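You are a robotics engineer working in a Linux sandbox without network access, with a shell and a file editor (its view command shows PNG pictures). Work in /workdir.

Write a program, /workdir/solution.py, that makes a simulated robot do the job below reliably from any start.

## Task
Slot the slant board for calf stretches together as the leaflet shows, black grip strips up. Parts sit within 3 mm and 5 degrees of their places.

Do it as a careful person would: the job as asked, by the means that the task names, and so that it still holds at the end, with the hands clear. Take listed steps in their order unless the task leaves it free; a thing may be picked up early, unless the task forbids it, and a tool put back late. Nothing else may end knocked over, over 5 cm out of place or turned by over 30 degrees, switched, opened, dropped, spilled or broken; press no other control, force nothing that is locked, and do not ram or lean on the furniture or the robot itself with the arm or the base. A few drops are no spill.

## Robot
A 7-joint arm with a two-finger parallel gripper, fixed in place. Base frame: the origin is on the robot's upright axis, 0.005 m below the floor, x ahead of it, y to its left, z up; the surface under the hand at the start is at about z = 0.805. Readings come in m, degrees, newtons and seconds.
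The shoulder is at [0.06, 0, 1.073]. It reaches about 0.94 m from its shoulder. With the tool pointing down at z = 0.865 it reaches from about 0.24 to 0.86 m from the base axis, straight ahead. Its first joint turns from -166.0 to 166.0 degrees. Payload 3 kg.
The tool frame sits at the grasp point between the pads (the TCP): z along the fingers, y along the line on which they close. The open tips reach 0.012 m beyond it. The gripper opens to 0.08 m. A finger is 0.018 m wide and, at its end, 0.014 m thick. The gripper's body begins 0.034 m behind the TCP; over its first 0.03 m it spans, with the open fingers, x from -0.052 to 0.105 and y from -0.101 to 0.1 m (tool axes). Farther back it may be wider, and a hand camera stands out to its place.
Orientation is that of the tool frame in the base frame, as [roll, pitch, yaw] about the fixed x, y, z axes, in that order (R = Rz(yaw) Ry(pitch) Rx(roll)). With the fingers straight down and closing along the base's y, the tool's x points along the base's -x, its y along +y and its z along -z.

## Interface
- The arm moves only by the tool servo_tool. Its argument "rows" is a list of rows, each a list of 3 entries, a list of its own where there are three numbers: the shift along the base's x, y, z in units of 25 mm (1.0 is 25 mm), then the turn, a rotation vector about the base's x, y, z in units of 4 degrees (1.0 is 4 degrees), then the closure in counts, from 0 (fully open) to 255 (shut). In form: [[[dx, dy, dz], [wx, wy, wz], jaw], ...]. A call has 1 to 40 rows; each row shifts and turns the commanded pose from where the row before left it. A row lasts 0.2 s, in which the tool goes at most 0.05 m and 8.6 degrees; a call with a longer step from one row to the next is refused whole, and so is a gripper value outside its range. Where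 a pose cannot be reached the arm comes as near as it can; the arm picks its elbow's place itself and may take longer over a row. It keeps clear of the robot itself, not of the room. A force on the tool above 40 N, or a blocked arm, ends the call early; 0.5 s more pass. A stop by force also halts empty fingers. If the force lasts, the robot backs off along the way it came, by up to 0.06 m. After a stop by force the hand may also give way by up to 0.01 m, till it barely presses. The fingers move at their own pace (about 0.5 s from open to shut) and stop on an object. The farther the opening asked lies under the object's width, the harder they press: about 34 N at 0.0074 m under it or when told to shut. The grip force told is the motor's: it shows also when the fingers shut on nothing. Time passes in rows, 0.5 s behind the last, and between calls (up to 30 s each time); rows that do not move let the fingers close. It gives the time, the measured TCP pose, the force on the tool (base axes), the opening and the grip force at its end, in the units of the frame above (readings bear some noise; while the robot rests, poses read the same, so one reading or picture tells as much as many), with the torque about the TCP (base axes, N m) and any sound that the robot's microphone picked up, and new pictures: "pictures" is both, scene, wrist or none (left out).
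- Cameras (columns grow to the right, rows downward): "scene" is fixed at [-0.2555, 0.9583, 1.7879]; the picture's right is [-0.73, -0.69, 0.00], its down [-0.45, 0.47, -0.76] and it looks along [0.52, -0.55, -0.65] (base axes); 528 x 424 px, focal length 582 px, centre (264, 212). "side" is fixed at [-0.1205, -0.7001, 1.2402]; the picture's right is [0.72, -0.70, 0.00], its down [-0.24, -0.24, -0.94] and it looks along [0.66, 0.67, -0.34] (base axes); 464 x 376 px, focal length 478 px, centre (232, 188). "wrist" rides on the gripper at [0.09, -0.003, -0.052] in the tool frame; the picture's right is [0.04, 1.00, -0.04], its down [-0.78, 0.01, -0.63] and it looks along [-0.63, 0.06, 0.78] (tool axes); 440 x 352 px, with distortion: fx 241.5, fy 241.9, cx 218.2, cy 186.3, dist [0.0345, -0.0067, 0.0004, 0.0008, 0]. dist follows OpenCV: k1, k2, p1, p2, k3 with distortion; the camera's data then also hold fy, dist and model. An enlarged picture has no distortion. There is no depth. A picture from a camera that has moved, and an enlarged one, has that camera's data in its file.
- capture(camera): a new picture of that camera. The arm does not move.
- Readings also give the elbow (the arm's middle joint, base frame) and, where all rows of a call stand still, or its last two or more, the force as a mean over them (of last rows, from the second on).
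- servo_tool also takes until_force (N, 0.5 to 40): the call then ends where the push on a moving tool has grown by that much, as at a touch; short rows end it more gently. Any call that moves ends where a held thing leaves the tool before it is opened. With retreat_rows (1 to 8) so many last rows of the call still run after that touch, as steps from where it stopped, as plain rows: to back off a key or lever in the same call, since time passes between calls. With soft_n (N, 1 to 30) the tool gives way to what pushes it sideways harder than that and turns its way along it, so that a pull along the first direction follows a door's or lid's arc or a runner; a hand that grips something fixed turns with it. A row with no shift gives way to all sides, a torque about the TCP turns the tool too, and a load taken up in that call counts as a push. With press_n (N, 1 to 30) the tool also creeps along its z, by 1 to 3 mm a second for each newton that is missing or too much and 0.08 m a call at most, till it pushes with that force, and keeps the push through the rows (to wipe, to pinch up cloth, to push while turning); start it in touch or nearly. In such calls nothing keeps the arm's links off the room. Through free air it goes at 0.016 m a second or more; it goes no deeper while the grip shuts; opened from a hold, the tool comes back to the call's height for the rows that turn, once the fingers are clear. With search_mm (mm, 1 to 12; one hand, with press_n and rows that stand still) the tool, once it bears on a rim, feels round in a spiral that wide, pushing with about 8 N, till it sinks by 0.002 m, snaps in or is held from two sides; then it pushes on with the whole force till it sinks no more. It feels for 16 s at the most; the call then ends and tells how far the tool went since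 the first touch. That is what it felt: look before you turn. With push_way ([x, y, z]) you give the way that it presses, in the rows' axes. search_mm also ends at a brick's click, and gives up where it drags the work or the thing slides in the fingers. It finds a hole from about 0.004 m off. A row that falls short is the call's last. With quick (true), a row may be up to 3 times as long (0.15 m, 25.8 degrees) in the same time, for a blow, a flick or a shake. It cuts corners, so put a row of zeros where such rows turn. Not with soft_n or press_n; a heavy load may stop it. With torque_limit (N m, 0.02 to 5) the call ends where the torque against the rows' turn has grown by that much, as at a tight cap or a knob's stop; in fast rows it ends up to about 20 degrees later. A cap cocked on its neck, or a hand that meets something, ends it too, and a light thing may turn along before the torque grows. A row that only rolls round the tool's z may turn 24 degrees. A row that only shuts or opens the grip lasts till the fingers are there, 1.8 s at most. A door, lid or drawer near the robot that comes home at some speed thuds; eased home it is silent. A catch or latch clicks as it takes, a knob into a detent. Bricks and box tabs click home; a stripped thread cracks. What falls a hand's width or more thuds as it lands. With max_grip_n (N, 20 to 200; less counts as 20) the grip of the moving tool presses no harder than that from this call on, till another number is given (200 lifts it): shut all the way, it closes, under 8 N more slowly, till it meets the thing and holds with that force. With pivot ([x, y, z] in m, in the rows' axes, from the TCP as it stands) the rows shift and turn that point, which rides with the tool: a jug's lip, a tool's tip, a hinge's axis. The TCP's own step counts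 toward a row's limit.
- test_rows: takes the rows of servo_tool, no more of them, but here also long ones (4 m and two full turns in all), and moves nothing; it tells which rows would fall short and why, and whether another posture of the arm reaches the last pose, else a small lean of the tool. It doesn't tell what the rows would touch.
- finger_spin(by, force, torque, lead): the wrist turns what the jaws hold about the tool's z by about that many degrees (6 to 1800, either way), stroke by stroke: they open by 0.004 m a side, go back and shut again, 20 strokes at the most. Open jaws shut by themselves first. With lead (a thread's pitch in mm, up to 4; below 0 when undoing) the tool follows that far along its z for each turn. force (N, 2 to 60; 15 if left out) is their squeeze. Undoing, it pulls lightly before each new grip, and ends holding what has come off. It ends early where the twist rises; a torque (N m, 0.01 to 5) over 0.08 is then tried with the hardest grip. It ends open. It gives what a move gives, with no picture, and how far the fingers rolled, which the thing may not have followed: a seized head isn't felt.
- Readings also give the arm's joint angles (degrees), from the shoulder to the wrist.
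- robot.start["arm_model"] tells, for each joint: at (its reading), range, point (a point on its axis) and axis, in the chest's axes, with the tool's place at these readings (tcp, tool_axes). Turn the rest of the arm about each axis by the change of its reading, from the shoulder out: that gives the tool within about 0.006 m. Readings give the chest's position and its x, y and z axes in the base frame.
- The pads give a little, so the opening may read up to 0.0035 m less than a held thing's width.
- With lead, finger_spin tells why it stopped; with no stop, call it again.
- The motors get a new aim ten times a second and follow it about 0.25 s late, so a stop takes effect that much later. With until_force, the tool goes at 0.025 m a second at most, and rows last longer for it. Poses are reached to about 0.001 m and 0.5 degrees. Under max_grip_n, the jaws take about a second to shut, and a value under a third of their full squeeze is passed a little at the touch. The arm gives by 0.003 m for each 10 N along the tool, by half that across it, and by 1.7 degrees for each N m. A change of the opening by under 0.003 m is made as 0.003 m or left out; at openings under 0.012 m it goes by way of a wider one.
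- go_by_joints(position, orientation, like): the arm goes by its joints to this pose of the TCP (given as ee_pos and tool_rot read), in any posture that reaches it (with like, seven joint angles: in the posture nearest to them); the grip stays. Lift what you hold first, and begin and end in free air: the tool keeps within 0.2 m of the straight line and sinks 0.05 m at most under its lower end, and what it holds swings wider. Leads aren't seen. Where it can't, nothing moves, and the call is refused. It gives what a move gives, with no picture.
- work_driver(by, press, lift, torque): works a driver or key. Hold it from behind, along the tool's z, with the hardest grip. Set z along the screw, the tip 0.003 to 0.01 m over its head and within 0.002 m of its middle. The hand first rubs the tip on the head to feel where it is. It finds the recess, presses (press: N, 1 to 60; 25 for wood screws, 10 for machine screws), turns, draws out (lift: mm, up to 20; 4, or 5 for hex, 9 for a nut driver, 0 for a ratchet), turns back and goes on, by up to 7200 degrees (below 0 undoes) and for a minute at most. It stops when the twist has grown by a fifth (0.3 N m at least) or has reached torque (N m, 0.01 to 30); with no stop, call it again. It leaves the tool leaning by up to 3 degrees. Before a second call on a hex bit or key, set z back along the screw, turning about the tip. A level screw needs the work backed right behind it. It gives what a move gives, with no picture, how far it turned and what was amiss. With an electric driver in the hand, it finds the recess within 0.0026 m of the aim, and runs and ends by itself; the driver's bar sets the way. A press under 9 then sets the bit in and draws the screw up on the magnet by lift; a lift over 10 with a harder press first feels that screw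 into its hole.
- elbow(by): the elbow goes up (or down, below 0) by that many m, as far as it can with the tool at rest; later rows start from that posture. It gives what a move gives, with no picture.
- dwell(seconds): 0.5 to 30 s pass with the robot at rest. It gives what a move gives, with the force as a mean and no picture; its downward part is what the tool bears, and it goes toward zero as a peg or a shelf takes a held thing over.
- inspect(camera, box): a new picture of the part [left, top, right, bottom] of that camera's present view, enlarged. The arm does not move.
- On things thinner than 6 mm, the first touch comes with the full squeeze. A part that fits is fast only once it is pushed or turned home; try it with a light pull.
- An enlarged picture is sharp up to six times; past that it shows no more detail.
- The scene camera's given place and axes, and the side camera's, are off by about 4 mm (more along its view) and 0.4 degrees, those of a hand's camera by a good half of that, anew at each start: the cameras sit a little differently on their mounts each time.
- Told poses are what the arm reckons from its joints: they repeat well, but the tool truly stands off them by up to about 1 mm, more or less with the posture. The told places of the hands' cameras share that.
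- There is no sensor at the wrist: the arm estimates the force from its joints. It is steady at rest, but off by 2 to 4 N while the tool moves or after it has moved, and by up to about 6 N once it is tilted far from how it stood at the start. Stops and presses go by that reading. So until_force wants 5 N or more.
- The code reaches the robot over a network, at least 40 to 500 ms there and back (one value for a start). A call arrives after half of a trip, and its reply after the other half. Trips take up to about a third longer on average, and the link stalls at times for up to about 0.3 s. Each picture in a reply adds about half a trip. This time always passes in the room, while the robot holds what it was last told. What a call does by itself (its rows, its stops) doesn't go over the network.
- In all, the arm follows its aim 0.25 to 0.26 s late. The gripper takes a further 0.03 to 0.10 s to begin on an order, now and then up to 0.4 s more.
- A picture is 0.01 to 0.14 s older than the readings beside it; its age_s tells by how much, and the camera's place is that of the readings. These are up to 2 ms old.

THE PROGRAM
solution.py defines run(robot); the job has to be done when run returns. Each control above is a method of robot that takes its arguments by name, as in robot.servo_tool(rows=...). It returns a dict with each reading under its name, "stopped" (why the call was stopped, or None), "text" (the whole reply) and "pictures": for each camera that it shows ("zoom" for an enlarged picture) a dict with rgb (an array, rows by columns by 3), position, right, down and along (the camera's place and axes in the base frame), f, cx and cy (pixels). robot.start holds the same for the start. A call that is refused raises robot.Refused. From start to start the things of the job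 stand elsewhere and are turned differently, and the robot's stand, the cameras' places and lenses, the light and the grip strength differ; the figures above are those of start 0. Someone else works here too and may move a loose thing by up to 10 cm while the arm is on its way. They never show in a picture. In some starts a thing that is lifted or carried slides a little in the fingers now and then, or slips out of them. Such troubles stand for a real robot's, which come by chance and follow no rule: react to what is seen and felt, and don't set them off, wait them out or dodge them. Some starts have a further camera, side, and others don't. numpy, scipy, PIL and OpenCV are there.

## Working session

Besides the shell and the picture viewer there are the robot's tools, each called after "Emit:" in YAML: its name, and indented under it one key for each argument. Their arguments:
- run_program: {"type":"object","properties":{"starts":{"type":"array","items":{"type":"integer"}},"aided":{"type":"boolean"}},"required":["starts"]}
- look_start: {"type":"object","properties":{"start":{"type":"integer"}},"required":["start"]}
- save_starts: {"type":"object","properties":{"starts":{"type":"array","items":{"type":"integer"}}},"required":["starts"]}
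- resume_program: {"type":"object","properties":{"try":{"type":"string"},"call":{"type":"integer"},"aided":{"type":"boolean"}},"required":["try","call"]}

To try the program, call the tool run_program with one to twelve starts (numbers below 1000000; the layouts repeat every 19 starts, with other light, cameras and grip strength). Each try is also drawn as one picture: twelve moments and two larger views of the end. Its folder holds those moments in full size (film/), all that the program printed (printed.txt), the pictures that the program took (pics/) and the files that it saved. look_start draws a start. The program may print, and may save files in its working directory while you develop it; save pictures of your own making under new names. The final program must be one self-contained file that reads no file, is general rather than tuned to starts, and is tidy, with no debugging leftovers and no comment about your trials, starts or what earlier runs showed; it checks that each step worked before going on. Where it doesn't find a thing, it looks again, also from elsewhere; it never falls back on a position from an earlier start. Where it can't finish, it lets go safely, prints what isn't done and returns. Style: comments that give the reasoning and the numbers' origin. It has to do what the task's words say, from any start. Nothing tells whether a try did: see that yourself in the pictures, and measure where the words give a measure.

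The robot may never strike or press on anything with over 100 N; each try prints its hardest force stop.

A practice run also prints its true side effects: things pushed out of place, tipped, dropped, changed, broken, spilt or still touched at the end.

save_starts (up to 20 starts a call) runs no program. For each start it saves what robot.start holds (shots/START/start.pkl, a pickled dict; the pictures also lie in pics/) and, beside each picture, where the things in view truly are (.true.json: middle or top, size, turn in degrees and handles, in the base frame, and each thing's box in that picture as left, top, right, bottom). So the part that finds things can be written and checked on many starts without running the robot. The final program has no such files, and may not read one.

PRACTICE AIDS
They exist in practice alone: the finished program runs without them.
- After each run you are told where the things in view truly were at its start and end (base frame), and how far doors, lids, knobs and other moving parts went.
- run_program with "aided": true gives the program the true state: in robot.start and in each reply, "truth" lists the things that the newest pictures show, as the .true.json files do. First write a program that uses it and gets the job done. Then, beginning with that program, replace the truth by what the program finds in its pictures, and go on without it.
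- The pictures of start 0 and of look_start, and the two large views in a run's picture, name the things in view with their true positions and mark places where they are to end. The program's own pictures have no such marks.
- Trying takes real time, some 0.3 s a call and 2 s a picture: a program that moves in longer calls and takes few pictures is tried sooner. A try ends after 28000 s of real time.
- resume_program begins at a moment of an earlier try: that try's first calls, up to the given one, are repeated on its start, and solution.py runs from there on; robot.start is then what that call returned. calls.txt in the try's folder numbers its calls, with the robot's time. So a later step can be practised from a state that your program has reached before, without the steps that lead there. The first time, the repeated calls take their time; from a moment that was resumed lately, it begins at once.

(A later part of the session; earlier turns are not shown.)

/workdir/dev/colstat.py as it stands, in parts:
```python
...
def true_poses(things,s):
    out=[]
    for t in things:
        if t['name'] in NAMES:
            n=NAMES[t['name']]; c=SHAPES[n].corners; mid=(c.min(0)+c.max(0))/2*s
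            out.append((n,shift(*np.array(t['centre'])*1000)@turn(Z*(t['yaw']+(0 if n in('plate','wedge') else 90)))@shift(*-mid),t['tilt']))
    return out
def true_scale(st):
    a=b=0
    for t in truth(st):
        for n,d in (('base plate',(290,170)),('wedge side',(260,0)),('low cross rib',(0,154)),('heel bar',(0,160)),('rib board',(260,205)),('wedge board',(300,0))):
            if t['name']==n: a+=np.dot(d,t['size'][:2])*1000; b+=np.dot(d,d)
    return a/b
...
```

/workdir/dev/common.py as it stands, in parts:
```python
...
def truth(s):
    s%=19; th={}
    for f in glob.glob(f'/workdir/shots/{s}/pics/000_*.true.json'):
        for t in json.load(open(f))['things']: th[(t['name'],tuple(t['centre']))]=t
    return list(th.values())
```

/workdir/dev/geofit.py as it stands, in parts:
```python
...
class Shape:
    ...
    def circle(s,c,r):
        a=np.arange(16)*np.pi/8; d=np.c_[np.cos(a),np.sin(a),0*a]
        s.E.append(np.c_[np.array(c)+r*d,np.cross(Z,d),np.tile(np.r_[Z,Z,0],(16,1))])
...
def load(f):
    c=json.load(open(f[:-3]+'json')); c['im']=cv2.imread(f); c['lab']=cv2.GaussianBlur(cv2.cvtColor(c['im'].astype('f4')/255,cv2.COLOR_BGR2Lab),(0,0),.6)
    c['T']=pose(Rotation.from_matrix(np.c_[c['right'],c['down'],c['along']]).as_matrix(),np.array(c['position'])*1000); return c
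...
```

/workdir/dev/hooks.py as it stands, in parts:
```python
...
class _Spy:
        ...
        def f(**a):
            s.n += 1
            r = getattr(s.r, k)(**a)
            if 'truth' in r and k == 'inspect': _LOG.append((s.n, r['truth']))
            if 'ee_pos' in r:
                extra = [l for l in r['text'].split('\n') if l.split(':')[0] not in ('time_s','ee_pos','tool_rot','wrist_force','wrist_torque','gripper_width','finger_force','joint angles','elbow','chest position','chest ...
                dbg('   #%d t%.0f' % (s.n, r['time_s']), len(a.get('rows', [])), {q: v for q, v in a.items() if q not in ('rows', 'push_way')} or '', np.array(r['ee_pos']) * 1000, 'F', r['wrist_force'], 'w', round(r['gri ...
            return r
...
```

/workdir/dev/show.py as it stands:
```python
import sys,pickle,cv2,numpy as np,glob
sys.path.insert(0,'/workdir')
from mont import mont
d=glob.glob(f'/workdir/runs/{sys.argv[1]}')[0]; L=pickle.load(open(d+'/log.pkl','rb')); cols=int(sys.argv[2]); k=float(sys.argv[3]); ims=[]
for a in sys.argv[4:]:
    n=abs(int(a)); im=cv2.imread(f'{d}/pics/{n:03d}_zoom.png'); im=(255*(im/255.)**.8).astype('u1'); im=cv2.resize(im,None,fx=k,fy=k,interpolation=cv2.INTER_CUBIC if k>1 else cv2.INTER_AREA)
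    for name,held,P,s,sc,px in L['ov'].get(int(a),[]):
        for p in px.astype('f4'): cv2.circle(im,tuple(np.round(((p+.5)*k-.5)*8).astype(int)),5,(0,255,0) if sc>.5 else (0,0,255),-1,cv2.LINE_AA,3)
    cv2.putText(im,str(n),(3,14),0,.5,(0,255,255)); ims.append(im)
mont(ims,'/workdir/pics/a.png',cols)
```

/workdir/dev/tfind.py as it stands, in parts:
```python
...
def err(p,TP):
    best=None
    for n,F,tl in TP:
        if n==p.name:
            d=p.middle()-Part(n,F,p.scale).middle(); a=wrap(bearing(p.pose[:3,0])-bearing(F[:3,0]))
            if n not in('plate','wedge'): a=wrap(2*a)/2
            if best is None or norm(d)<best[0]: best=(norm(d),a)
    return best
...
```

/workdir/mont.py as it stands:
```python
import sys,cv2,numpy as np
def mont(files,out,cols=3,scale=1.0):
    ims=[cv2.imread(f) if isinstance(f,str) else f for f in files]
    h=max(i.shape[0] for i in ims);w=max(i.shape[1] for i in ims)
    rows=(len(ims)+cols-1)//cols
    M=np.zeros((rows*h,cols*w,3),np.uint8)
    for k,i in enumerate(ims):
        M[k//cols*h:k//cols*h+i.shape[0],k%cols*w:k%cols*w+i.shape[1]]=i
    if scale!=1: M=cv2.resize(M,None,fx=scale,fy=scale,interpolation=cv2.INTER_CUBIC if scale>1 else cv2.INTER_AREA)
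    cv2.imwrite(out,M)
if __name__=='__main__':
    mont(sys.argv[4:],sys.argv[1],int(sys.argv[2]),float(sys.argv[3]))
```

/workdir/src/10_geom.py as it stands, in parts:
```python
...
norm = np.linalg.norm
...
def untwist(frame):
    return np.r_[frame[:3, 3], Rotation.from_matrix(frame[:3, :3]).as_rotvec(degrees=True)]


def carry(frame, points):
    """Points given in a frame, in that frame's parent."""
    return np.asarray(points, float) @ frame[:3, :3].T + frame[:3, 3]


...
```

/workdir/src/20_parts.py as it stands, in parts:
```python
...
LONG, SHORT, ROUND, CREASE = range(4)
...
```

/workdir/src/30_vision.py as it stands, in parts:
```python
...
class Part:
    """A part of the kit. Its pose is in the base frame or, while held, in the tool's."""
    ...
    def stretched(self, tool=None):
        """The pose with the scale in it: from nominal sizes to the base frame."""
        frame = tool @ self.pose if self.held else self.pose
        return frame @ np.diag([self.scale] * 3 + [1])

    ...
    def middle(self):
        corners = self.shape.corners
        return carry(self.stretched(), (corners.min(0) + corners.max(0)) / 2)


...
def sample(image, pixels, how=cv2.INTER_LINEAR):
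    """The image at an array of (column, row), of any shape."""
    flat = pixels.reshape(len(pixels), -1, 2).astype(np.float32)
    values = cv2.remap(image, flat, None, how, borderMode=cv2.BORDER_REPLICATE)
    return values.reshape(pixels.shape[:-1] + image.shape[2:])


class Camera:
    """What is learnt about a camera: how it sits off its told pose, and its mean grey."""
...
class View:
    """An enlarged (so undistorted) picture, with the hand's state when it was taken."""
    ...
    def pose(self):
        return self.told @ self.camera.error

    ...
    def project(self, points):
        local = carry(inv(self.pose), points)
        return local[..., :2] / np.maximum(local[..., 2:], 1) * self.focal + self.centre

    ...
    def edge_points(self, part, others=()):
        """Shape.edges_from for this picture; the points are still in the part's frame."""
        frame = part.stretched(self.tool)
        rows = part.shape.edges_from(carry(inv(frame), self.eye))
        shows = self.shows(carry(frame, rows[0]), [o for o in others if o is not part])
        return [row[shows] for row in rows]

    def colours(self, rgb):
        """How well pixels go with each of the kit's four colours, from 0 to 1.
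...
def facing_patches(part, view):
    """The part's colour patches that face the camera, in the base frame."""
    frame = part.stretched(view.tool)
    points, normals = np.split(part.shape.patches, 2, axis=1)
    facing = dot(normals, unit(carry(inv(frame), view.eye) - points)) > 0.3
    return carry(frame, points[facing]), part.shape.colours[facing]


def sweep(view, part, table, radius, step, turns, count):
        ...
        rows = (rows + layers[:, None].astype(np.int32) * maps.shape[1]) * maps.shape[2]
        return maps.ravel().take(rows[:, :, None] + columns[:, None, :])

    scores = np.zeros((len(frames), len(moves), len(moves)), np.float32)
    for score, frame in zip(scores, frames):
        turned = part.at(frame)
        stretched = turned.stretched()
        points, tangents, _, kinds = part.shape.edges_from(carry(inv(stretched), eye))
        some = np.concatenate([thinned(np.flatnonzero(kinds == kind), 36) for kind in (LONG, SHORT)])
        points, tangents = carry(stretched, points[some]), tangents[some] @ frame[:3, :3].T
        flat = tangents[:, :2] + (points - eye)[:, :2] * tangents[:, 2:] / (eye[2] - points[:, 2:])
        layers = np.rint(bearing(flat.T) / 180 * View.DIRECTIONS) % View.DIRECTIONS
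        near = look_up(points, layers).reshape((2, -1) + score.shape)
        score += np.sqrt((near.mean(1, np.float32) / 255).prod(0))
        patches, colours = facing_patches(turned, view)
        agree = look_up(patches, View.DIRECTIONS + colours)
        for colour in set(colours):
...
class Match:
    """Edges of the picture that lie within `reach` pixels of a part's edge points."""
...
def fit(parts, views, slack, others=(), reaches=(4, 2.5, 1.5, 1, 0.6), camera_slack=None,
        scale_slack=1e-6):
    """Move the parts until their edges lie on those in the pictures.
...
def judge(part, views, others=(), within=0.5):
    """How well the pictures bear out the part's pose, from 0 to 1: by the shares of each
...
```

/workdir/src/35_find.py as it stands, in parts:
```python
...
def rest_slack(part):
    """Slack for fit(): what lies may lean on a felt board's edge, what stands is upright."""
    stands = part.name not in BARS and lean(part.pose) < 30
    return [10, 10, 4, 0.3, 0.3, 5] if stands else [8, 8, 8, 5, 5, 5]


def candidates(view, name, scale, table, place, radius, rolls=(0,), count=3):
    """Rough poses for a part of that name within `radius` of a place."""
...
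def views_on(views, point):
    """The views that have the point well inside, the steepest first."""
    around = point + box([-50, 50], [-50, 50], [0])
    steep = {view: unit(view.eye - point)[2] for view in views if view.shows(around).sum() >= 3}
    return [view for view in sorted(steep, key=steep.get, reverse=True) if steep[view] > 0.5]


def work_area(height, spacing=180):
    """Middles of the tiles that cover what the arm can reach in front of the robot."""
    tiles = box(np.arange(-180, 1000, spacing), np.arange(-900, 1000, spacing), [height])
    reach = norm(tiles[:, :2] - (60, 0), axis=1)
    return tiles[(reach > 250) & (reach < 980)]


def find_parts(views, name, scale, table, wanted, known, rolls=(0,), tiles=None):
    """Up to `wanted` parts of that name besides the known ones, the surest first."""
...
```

Emit:
run_program:
  starts: [0,13,14,17]
  aided: true

```text
start 0: the program ran to its end; ended at 97 s after 40 calls; force stops 0; side effects: none; picture: runs/007_start0/film.png
truly, at the start (base frame, m): base plate middle [0.5, 0.128, 0.816], turned -78.0 degrees; low cross rib middle [0.499, -0.103, 0.846], turned 99.0 degrees; tall cross rib middle [0.509, -0.17, 0.867], turned 99.0 degrees; wedge side middle [0.653, 0.158, 0.884], turned 98.0 degrees; wedge side middle [0.726, 0.168, 0.884], turned 98.0 degrees; heel bar middle [0.505, -0.254, 0.832], turned 76.0 degrees; tread slat middle [0.444, 0.531, 0.822], turned 90.0 degrees; tread slat middle [0.443, 0.47, 0.822], turned 83.0 degrees; tread slat middle [0.41, 0.38, 0.822], turned -102.0 degrees; tread slat middle [0.453, 0.637, 0.814], turned -86.0 degrees; tread slat middle [0.556, -0.426, 0.814], turned -78.0 degrees; rib board middle [0.515, -0.207, 0.817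], turned -81.0 degrees; add key middle [0.703, -0.217, 0.864], slid to -0.0 (shut 0.0, open 0.002); start key middle [0.707, -0.257, 0.864], slid to -0.0 (shut 0.0, open 0.002); clear key middle [0.712, -0.296, 0.864], slid to -0.0 (shut 0.0, open 0.002); hold timer middle [0.702, -0.257, 0.834], turned -84.0 degrees
truly, at the end (base frame, m): base plate middle [0.5, 0.128, 0.816], turned -78.0 degrees; low cross rib middle [0.499, -0.103, 0.846], turned 99.0 degrees; tall cross rib middle [0.509, -0.17, 0.867], turned 99.0 degrees; wedge side middle [0.653, 0.158, 0.884], turned 98.0 degrees; wedge side middle [0.726, 0.168, 0.884], turned 98.0 degrees; heel bar middle [0.505, -0.254, 0.832], turned 76.0 degrees; tread slat middle [0.444, 0.531, 0.822], turned 90.0 degrees; tread slat middle [0.443, 0.47, 0.822], turned 83.0 degrees; tread slat middle [0.41, 0.38, 0.822], turned -102.0 degrees; tread slat middle [0.453, 0.637, 0.814], turned -86.0 degrees; tread slat middle [0.556, -0.426, 0.814], turned -78.0 degrees
truly, parts that move: add key slides from 0 (shut) to 2 (open) mm: -0 at the start, -0 to -0 on the way, -0 at the end; start key slides from 0 (shut) to 2 (open) mm: -0 at the start, -0 to -0 on the way, -0 at the end; clear key slides from 0 (shut) to 2 (open) mm: -0 at the start, -0 to -0 on the way, -0 at the end; middle bench drawer slides from 0 (shut) to 360 (open) mm: 35.9 at the start, 35.9 to 35.9 on the way, 35.9 at the end; mat spray trigger turns from 0 (shut) to 20 (open) degrees: -0 at the start, -0 to -0 on the way, -0 at the end

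start 13: the program ran to its end; ended at 92 s after 40 calls; force stops 0; side effects: none; picture: runs/007_start13/film.png
truly, at the start (base frame, m): base plate middle [0.506, 0.336, 0.803], turned -45.0 degrees; low cross rib middle [0.641, 0.154, 0.833], turned 131.0 degrees; tall cross rib middle [0.686, 0.102, 0.854], turned 131.0 degrees; wedge side middle [0.627, 0.472, 0.871], turned 126.0 degrees; wedge side middle [0.686, 0.516, 0.871], turned 126.0 degrees; heel bar middle [0.711, 0.036, 0.818], turned 128.0 degrees; tread slat middle [0.158, 0.73, 0.805], turned -149.0 degrees; tread slat middle [0.29, 0.645, 0.809], turned -37.0 degrees; tread slat middle [0.343, 0.583, 0.809], turned 141.0 degrees; tread slat middle [0.394, 0.517, 0.809], turned 128.0 degrees; tread slat middle [0.799, -0.072, 0.806], turned 177.0 degrees; rib board middle [0.711, 0.074, 0.804], turned -49.0 degrees
truly, at the end (base frame, m): base plate middle [0.506, 0.336, 0.803], turned -45.0 degrees; low cross rib middle [0.641, 0.154, 0.833], turned 131.0 degrees; tall cross rib middle [0.686, 0.102, 0.854], turned 131.0 degrees; wedge side middle [0.627, 0.472, 0.871], turned 126.0 degrees; wedge side middle [0.686, 0.516, 0.871], turned 126.0 degrees; heel bar middle [0.711, 0.036, 0.818], turned 128.0 degrees; tread slat middle [0.158, 0.73, 0.805], turned -149.0 degrees; tread slat middle [0.29, 0.645, 0.809], turned -37.0 degrees; tread slat middle [0.343, 0.583, 0.809], turned 141.0 degrees; tread slat middle [0.394, 0.517, 0.809], turned 128.0 degrees; tread slat middle [0.799, -0.072, 0.806], turned 177.0 degrees
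truly, parts that move: middle bench drawer slides from 0 (shut) to 360 (open) mm: 0 at the start, 0 to 0 on the way, 0 at the end; add key slides from 0 (shut) to 2 (open) mm: -0 at the start, -0 to -0 on the way, -0 at the end; start key slides from 0 (shut) to 2 (open) mm: -0 at the start, -0 to -0 on the way, -0 at the end; clear key slides from 0 (shut) to 2 (open) mm: -0 at the start, -0 to -0 on the way, -0 at the end

start 14: the program ran to its end; ended at 93 s after 40 calls; force stops 0; side effects: none; picture: runs/007_start14/film.png
truly, at the start (base frame, m): base plate middle [0.451, 0.465, 0.813], turned -48.0 degrees; low cross rib middle [0.627, 0.26, 0.843], turned 136.0 degrees; tall cross rib middle [0.676, 0.213, 0.863], turned 136.0 degrees; wedge side middle [0.587, 0.553, 0.88], turned 130.0 degrees; wedge side middle [0.643, 0.6, 0.88], turned 130.0 degrees; heel bar middle [0.705, 0.186, 0.829], turned 140.0 degrees; tread slat middle [0.084, 0.761, 0.817], turned -100.0 degrees; tread slat middle [0.186, 0.717, 0.819], turned 144.0 degrees; tread slat middle [0.226, 0.64, 0.819], turned 139.0 degrees; tread slat middle [0.34, 0.656, 0.819], turned 138.0 degrees; tread slat middle [0.799, 0.062, 0.818], turned -157.0 degrees; rib board middle [0.702, 0.188, 0.814], turned -44.0 degrees
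truly, at the end (base frame, m): base plate middle [0.451, 0.465, 0.813], turned -48.0 degrees; low cross rib middle [0.627, 0.26, 0.843], turned 136.0 degrees; tall cross rib middle [0.676, 0.213, 0.863], turned 136.0 degrees; wedge side middle [0.587, 0.553, 0.88], turned 130.0 degrees; wedge side middle [0.643, 0.6, 0.88], turned 130.0 degrees; heel bar middle [0.705, 0.186, 0.829], turned 140.0 degrees; tread slat middle [0.084, 0.761, 0.817], turned -100.0 degrees; tread slat middle [0.186, 0.717, 0.819], turned 144.0 degrees; tread slat middle [0.226, 0.64, 0.819], turned 139.0 degrees; tread slat middle [0.34, 0.656, 0.819], turned 138.0 degrees; tread slat middle [0.799, 0.062, 0.818], turned -157.0 degrees
truly, parts that move: middle bench drawer slides from 0 (shut) to 360 (open) mm: 0 at the start, 0 to 0 on the way, 0 at the end; add key slides from 0 (shut) to 2 (open) mm: -0 at the start, -0 to -0 on the way, -0 at the end; start key slides from 0 (shut) to 2 (open) mm: -0 at the start, -0 to -0 on the way, -0 at the end; clear key slides from 0 (shut) to 2 (open) mm: -0 at the start, -0 to -0 on the way, -0 at the end

start 17: the program ran to its end; ended at 97 s after 40 calls; force stops 0; side effects: none; picture: runs/007_start17/film.png
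truly, at the start (base frame, m): base plate middle [0.349, 0.416, 0.814], turned -39.0 degrees; low cross rib middle [0.496, 0.272, 0.84], turned 130.0 degrees; tall cross rib middle [0.534, 0.226, 0.858], turned 130.0 degrees; wedge side middle [0.413, 0.541, 0.874], turned 141.0 degrees; wedge side middle [0.453, 0.591, 0.874], turned 141.0 degrees; heel bar middle [0.584, 0.157, 0.827], turned 136.0 degrees; tread slat middle [-0.001, 0.744, 0.818], turned 24.0 degrees; tread slat middle [0.051, 0.62, 0.82], turned 160.0 degrees; tread slat middle [0.124, 0.577, 0.82], turned 144.0 degrees; tread slat middle [0.194, 0.563, 0.82], turned 152.0 degrees; tread slat middle [0.71, 0.047, 0.812], turned 45.0 degrees; tread board middle [0.104, 0.612, 0.808], turned -28.0 degrees
truly, at the end (base frame, m): base plate middle [0.349, 0.416, 0.814], turned -39.0 degrees; low cross rib middle [0.496, 0.272, 0.84], turned 130.0 degrees; tall cross rib middle [0.534, 0.226, 0.858], turned 130.0 degrees; wedge side middle [0.413, 0.541, 0.874], turned 141.0 degrees; wedge side middle [0.453, 0.591, 0.874], turned 141.0 degrees; heel bar middle [0.584, 0.157, 0.827], turned 136.0 degrees; tread slat middle [-0.001, 0.744, 0.818], turned 24.0 degrees; tread slat middle [0.051, 0.62, 0.82], turned 160.0 degrees; tread slat middle [0.124, 0.577, 0.82], turned 144.0 degrees; tread slat middle [0.194, 0.563, 0.82], turned 152.0 degrees; tread slat middle [0.71, 0.047, 0.812], turned 45.0 degrees
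truly, parts that move: add key slides from 0 (shut) to 2 (open) mm: -0 at the start, -0 to -0 on the way, -0 at the end; start key slides from 0 (shut) to 2 (open) mm: -0 at the start, -0 to -0 on the way, -0 at the end; clear key slides from 0 (shut) to 2 (open) mm: -0 at the start, -0 to -0 on the way, -0 at the end; middle bench drawer slides from 0 (shut) to 360 (open) mm: 0 at the start, 0 to 0 on the way, 0 at the end; mat spray trigger turns from 0 (shut) to 20 (open) degrees: -0 at the start, -0 to -0 on the way, -0 at the end
```

```bash
cd /workdir; grep -v '^   #' runs/007_*/trace.txt | cut -d: -f2-; grep -h until runs/007_start0/trace.txt; ls runs/007_start0/pics | grep zoom.png | tr '\n' ' '; python3 -c "
import pickle; print([v[0] for v in pickle.load(open('runs/007_start0/log.pkl','rb'))['views']])"
```

```text
plates [(np.float32(0.69), array([509., 147., 827.])), (np.float32(0.69), array([505., 136., 827.])), (np.float32(0.77), array([503., 128., 823.]))]
plate 0.9 [500.42 128.51 826.23  -0.    -0.09 -78.07] 104.46 [-0.98 -0.57  3.89  0.17  0.22 -0.19]
touch 0.75 [-1.4  0.2  0.5]
touch 0.65 [-1.5  0.2  0.4]
touch [-0.01 -0.15 20.45] [-1.1 -0.3 -1.3]
real 94.03 cpu 18.97
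plates [(np.float32(0.42), array([493., 348., 824.])), (np.float32(0.45), array([495., 337., 824.])), (np.float32(0.23), array([481., 310., 825.]))]
plate 0.81 [504.62 335.54 812.48  -0.12   0.22 -45.38] 105.05 [ 0.37  1.98  7.71 -0.07 -0.24  0.08]
touch 0.16 [-0.9  0.4  0.2]
touch 0.16 [-1.   0.4  0.2]
touch [ 0.8   0.43 19.96] [-0.5  2.1 -0.6]
real 100.42 cpu 25.65
plates [(np.float32(0.48), array([445., 474., 828.])), (np.float32(0.59), array([447., 461., 828.])), (np.float32(0.41), array([450., 458., 823.]))]
plate 0.77 [450.52 464.45 821.99  -0.05  -0.12 -47.82] 103.48 [ 2.69  0.1   2.92 -0.21 -0.14  0.52]
touch 0.88 [-1.  -0.5  1.5]
touch 0.88 [-1.1 -0.5  1.4]
touch [-0.17 -0.35 19.48] [-1.2 -1.1 -0.3]
real 93.85 cpu 22.36
plates [(np.float32(0.85), array([346., 415., 825.])), (np.float32(0.32), array([351., 402., 828.])), (np.float32(0.22), array([374., 415., 827.]))]
plate 0.84 [348.78 416.43 822.76   0.09  -0.04 -38.56] 92.53 [-0.86  2.71  0.98  0.22  0.08 -0.25]
touch 0.13 [ 0.7 -0.6  2.5]
touch 0.13 [ 0.7 -0.6  2.5]
touch [-0.09 -0.17 20.03] [-1.7  0.4  1.7]
real 98.62 cpu 23.0
   #24 t71 9 {'until_force': 6} [501.5 115.1 839. ] F [-1.4, 0.2, 0.5] w 0.0 26.6 q [ 22  11  -7 145   3  22  -4] joints allow a turn about the tool's z of: [160.0, -250.0] stopped in row 7: the force on the tool changed by as much as was asked; the commanded pose now lies on the row's line, as far along as the tool got
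002_zoom.png 005_zoom.png 007_zoom.png 010_zoom.png 012_zoom.png 015_zoom.png 018_zoom.png 020_zoom.png 023_zoom.png 025_zoom.png 037_zoom.png 039_zoom.png 042_zoom.png 044_zoom.png 047_zoom.png 049_zoom.png 052_zoom.png [2, 4, 6, 8, 10, 12, 14, 16, 18, 20, 28, 30, 32, 34, 36, 38, 40]
```

```bash
cd /workdir; python3 - <<'E'
p='dev/show.py'; s=open(p).read()
s=s.replace("im=cv2.imread(f'{d}/pics/{n:03d}_zoom.png')","im=cv2.imread(F[[v[0] for v in L['views']].index(n)])").replace("ims=[]","ims=[]; F=sorted(glob.glob(d+'/pics/*_zoom.png'),key=lambda f:int(f.split('/')[-1].split('_')[0]))")
open(p,'w').write(s)
E
cat > dev/replay.py <<'E'
from tfind import *
def load_run(d,cam=None):
    L=pickle.load(open(d+'/log.pkl','rb')); F=sorted(glob.glob(d+'/pics/*_zoom.png'),key=lambda f:int(f.split('/')[-1].split('_')[0]))
    cam=cam or Camera(); cam.grey=L['cam'][0][1]; cam.error=L['cam'][0][0]
    class D(dict):
        def __missing__(s,n):
            k=ids.index(n); f=F[k]; c=json.load(open(f[:-3]+'json')); c['rgb']=cv2.imread(f)[...,::-1]; s[n]=View(c,cam,*L['views'][k][1:3]); s[n].id=n; return s[n]
    ids=[v[0] for v in L['views']]
    return L,D(),ids,cam
def overlay(v,parts,others=(),k=1.5):
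    im=cv2.resize((255*(v.rgb[...,::-1]/255)**.8).astype('u1'),None,fx=k,fy=k,interpolation=cv2.INTER_CUBIC)
    for p in parts:
        for q in v.project(carry(p.stretched(v.tool),v.edge_points(p,list(parts)+list(others))[0])): cv2.circle(im,tuple(np.round(((q+.5)*k-.5)*8).astype(int)),5,(0,255,0),-1,cv2.LINE_AA,3)
    return im
np.set_printoptions(suppress=True,linewidth=200,precision=2)
E
cat > dev/t2.py <<'E'
from replay import *
for st in map(int,sys.argv[1:]):
    L,D,ids,cam=load_run(f'runs/007_start{st}'); V=[D[i] for i in ids]; s=true_scale(st); TP=true_poses(truth(st),s)
    plate=Part('plate',[F for n,F,_ in TP if n=='plate'][0],s*.995); table=plate.pose[2,3]-20*s; known=[plate]; t0=time.time(); o=''
    for n,k in (('tall rib',1),('heel bar',1),('low rib',1),('wedge',2),('slat',5)):
        P=find_parts(V[:5]+V[10:],n,plate.scale,table,k+1,known); known+=P[:k]
        o+=' %s:'%n[:2]+' '.join('%d/%d%s'%(p.score*100,p.rough*100,'' if err(p,TP)[0]<6 and abs(err(p,TP)[1])<3 else '(X%d)'%err(p,TP)[0]) for p in P)
    print(st,o,'%.0fs'%(time.time()-t0),flush=True); t0=time.time()
    fit(known,V,[rest_slack(p) for p in known],reaches=(3,2,1,.6),camera_slack=[2,2,3,.3,.3,.3],scale_slack=.05)
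    print('  ',round(s*100,2),round(plate.scale*100,2),untwist(cam.error),np.array([err(p,TP)[0] for p in known]),np.array([judge(p,V,known) for p in known]),round(time.time()-t0))
E
export OMP_NUM_THREADS=1 OPENBLAS_NUM_THREADS=1; python3 dev/t2.py 0 13 > /tmp/a.txt 2>&1 & python3 dev/t2.py 14 17 2>&1 | tail -8; wait; tail -8 /tmp/a.txt
```

```text
Traceback (most recent call last):
  File "/workdir/dev/t2.py", line 6, in <module>
    P=find_parts(V[:5]+V[10:],n,plate.scale,table,k+1,known); known+=P[:k]
  File "<string>", line 52, in find_parts
  File "<string>", line 21, in candidates
  File "<string>", line 183, in sweep
  File "<string>", line 39, in thinned
IndexError: index 0 is out of bounds for axis 0 with size 0
Traceback (most recent call last):
  File "/workdir/dev/t2.py", line 6, in <module>
    P=find_parts(V[:5]+V[10:],n,plate.scale,table,k+1,known); known+=P[:k]
  File "<string>", line 52, in find_parts
  File "<string>", line 21, in candidates
  File "<string>", line 183, in sweep
  File "<string>", line 39, in thinned
IndexError: index 0 is out of bounds for axis 0 with size 0
```

```bash
cd /workdir; python3 - <<'E'
p='src/30_vision.py'; s=open(p).read()
s=s.replace('''        some = np.concatenate([thinned''','''        if LONG not in kinds or SHORT not in kinds:
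            continue
        some = np.concatenate([thinned''')
open(p,'w').write(s)
E
export OMP_NUM_THREADS=1 OPENBLAS_NUM_THREADS=1; python3 dev/t2.py 0 13 > /tmp/a.txt 2>&1 & python3 dev/t2.py 14 17 2>&1 | tail -8; wait; tail -8 /tmp/a.txt; python3 dev/show.py 007_start14 4 0.8 30 32 34 38
```

```text
14  ta:81/82 34/70(X376) he:88/91 lo:86/80 33/60(X500) we:82/74 34/77(X475) 32/79(X341) sl:92/85 87/86 83/75 77/87 73/90 22/37(X402) 34s
   103.86 103.32 [ 1.77  0.16  3.69 -0.15  0.03  0.27] [  1.77   2.52   2.83   2.41   2.   475.09   3.74   2.15   2.15   2.21   1.79] [0.84 0.83 0.89 0.84 0.83 0.29 0.93 0.8  0.83 0.69 0.75] 2
17  ta:79/87 29/64(X249) he:76/93 lo:71/85 28/71(X250) we:87/83 77/75 57/73(X374) sl:87/89 87/86 86/91 84/80 83/84 28/41(X343) 35s
   92.35 92.34 [ 0.24  1.94  1.78  0.13 -0.13 -0.19] [0.68 0.81 0.81 0.88 1.01 1.34 1.17 1.02 0.57 1.37 0.73] [0.86 0.77 0.9  0.77 0.85 0.79 0.89 0.86 0.88 0.81 0.85] 2
0  ta:29/64(X289) 27/64(X267) he:93/74 10/19(X991) lo:49/67(X410) 40/69(X333) we:82/76 81/73 40/67(X345) sl:85/79 85/90 72/95 69/71 63/56 20/37(X473) 34s
   105.3 105.11 [-0.73  0.29  1.96  0.24  0.17 -0.06] [  0.65 289.35   0.64 408.72   0.53   0.66   0.24   0.68   1.09   1.26   0.64] [0.93 0.13 0.95 0.15 0.85 0.75 0.78 0.76 0.7  0.72 0.57] 2
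13  ta:75/83 27/56(X256) he:76/89 30/27(X996) lo:73/81 35/53(X294) we:79/71 74/72 42/74(X352) sl:92/85 90/86 78/84 70/92 66/63 31/27(X407) 42s
   105.8 105.41 [ 0.63  1.89  7.03 -0.09 -0.26 -0.21] [1.95 2.48 2.28 2.56 2.02 2.18 2.98 1.49 2.02 1.88 1.38] [0.87 0.75 0.94 0.86 0.81 0.82 0.9  0.88 0.81 0.82 0.76] 2
```

View /workdir/pics/a.png

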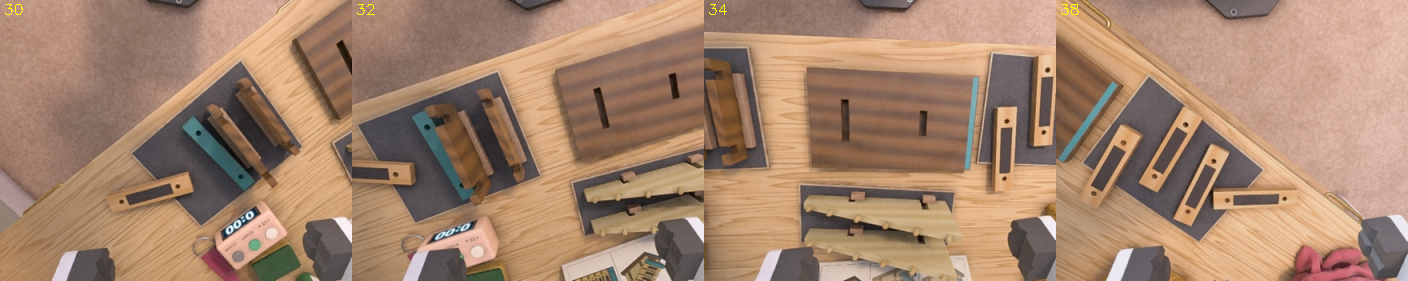

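```bash
cd /workdir; cat > dev/t3.py <<'E'
from replay import *
for st in map(int,sys.argv[1:]):
    L,D,ids,cam=load_run(f'runs/007_start{st}'); V=[D[i] for i in ids]; s=true_scale(st); TP=true_poses(truth(st),s); f0=[v.focal for v in V]
    known=[Part(n,F,s) for n,F,t in TP]
    for k in (0.99,0.995,1,1.005,1.01,1.015):
        for v,f in zip(V,f0): v.focal=f*k
        fit(known,V,[rest_slack(p) for p in known],reaches=(3,2,1,1,1),camera_slack=[5,5,8,.5,.5,.5],scale_slack=.05)
        e=np.concatenate([abs(m.offsets[m.weights>.8]) for p in known for v in V for m in [Match(v,p,known,1)] if len(m.points)])
        print(st,k,round(s*100,2),round(known[0].scale*100,2),untwist(cam.error),np.mean([p.middle()-Part(n,F,s).middle() for p,(n,F,t) in zip(known,TP)],0),np.median(e).round(4),e.mean().round(4))
E
export OMP_NUM_THREADS=1 OPENBLAS_NUM_THREADS=1; python3 dev/t3.py 0 13 > /tmp/a.txt 2>&1 & python3 dev/t3.py 14 17 2>&1 | tail -12; wait; tail -12 /tmp/a.txt
```

```text
14 0.99 103.86 103.09 [ 1.88  0.14  7.89 -0.12 -0.    0.28] [-0.91 -0.97 -1.68] 0.2025 0.3224
14 0.995 103.86 103.2 [ 1.85  0.13  5.8  -0.14  0.01  0.27] [-0.84 -0.81 -1.85] 0.1881 0.3052
14 1 103.86 103.32 [ 1.84  0.1   3.74 -0.16  0.02  0.26] [-0.74 -0.63 -2.05] 0.176 0.2952
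14 1.005 103.86 103.44 [ 1.84  0.01  1.71 -0.19  0.03  0.26] [-0.62 -0.43 -2.27] 0.1729 0.296
14 1.01 103.86 103.55 [ 1.81 -0.23 -0.32 -0.24  0.04  0.25] [-0.52 -0.21 -2.5 ] 0.1836 0.3077
14 1.015 103.86 103.66 [ 1.73 -0.45 -2.41 -0.28  0.06  0.24] [-0.44 -0.01 -2.65] 0.1999 0.323
17 0.99 92.35 92.18 [ 0.13  1.42  5.61  0.09 -0.1  -0.2 ] [-0.21 -0.43  0.41] 0.2348 0.3588
17 0.995 92.35 92.27 [ 0.18  1.68  3.7   0.11 -0.12 -0.19] [-0.08 -0.36  0.21] 0.2307 0.3475
17 1 92.35 92.34 [ 0.24  1.91  1.81  0.13 -0.13 -0.19] [ 0.03 -0.29 -0.01] 0.2252 0.3408
17 1.005 92.35 92.41 [ 0.38  2.04 -0.09  0.13 -0.15 -0.19] [ 0.1  -0.17 -0.22] 0.2253 0.3385
17 1.01 92.35 92.48 [ 0.56  2.13 -2.04  0.13 -0.16 -0.2 ] [ 0.16 -0.03 -0.4 ] 0.229 0.3442
17 1.015 92.35 92.55 [ 0.71  2.2  -4.01  0.12 -0.18 -0.2 ] [ 0.21  0.09 -0.56] 0.2383 0.3505
0 0.99 105.3 104.95 [-0.6  -0.16  5.52  0.21  0.14 -0.06] [-0.04  0.06  0.13] 0.201 0.3348
0 0.995 105.3 105.04 [-0.68  0.02  3.76  0.22  0.16 -0.06] [ 0.07  0.13 -0.14] 0.1921 0.3269
0 1 105.3 105.13 [-0.77  0.2   1.99  0.23  0.17 -0.06] [ 0.18  0.21 -0.4 ] 0.1895 0.324
0 1.005 105.3 105.21 [-0.87  0.33  0.22  0.24  0.19 -0.07] [ 0.29  0.3  -0.66] 0.1974 0.3262
0 1.01 105.3 105.29 [-0.99  0.42 -1.6   0.24  0.22 -0.07] [ 0.38  0.39 -0.87] 0.2072 0.3341
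0 1.015 105.3 105.36 [-1.09  0.48 -3.64  0.23  0.24 -0.07] [ 0.46  0.48 -0.9 ] 0.2203 0.3472
13 0.99 105.8 105.24 [ 0.42  1.67 10.9  -0.1  -0.24 -0.21] [-1.9   0.07 -0.35] 0.2119 0.3236
13 0.995 105.8 105.32 [ 0.51  1.83  8.95 -0.09 -0.25 -0.21] [-1.83  0.13 -0.64] 0.1963 0.3067
13 1 105.8 105.41 [ 0.63  1.91  7.02 -0.09 -0.26 -0.21] [-1.71  0.21 -0.96] 0.1885 0.3008
13 1.005 105.8 105.49 [ 0.66  1.99  5.04 -0.08 -0.27 -0.21] [-1.61  0.27 -1.2 ] 0.1892 0.3031
13 1.01 105.8 105.58 [ 0.68  2.1   2.97 -0.08 -0.27 -0.21] [-1.49  0.36 -1.39] 0.1989 0.3118
13 1.015 105.8 105.67 [ 0.64  2.12  0.29 -0.11 -0.28 -0.21] [-1.35  0.46 -0.99] 0.2128 0.3238
```

```bash
cd /workdir; cat > dev/t4.py <<'E'
from replay import *
st=0
L,D,ids,cam=load_run(f'runs/007_start{st}'); V=[D[i] for i in ids]; V=V[:5]+V[10:]; s=true_scale(st); TP=true_poses(truth(st),s); table=805
for n,F,t in TP:
    if 'rib' in n:
        p=Part(n,F,s); tiles=work_area(table+30); tile=tiles[norm(tiles-p.middle(),axis=1).argmin()]
        for v in views_on(V,tile)[:3]:
            pts,col=facing_patches(p,v); rgb=sample(v.rgb,v.project(pts))
            print(n,v.id,tile,[(round(float(r.score),2),round(err(r,TP)[0])) for r in candidates(v,n,s,table,tile,95)],round(judge(p,[v]),2),v.colours(rgb)[0].mean())
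E
python3 dev/t4.py
```

```text
low rib 30 [ 540. -180.  835.] [(0.67, 149), (0.67, 179), (0.67, 132)] 0.31 1.0
low rib 32 [ 540. -180.  835.] [(0.58, 166), (0.57, 152), (0.54, 125)] 0.59 0.84841835
low rib 4 [ 540. -180.  835.] [(0.73, 5), (0.67, 69), (0.64, 69)] 0.55 1.0
tall rib 30 [ 540. -180.  835.] [(0.67, 101), (0.67, 122), (0.65, 109)] 0.28 0.8683041
tall rib 32 [ 540. -180.  835.] [(0.58, 122), (0.58, 127), (0.51, 123)] 0.5 0.71428573
tall rib 4 [ 540. -180.  835.] [(0.85, 5), (0.6, 13), (0.56, 25)] 0.7 1.0
```

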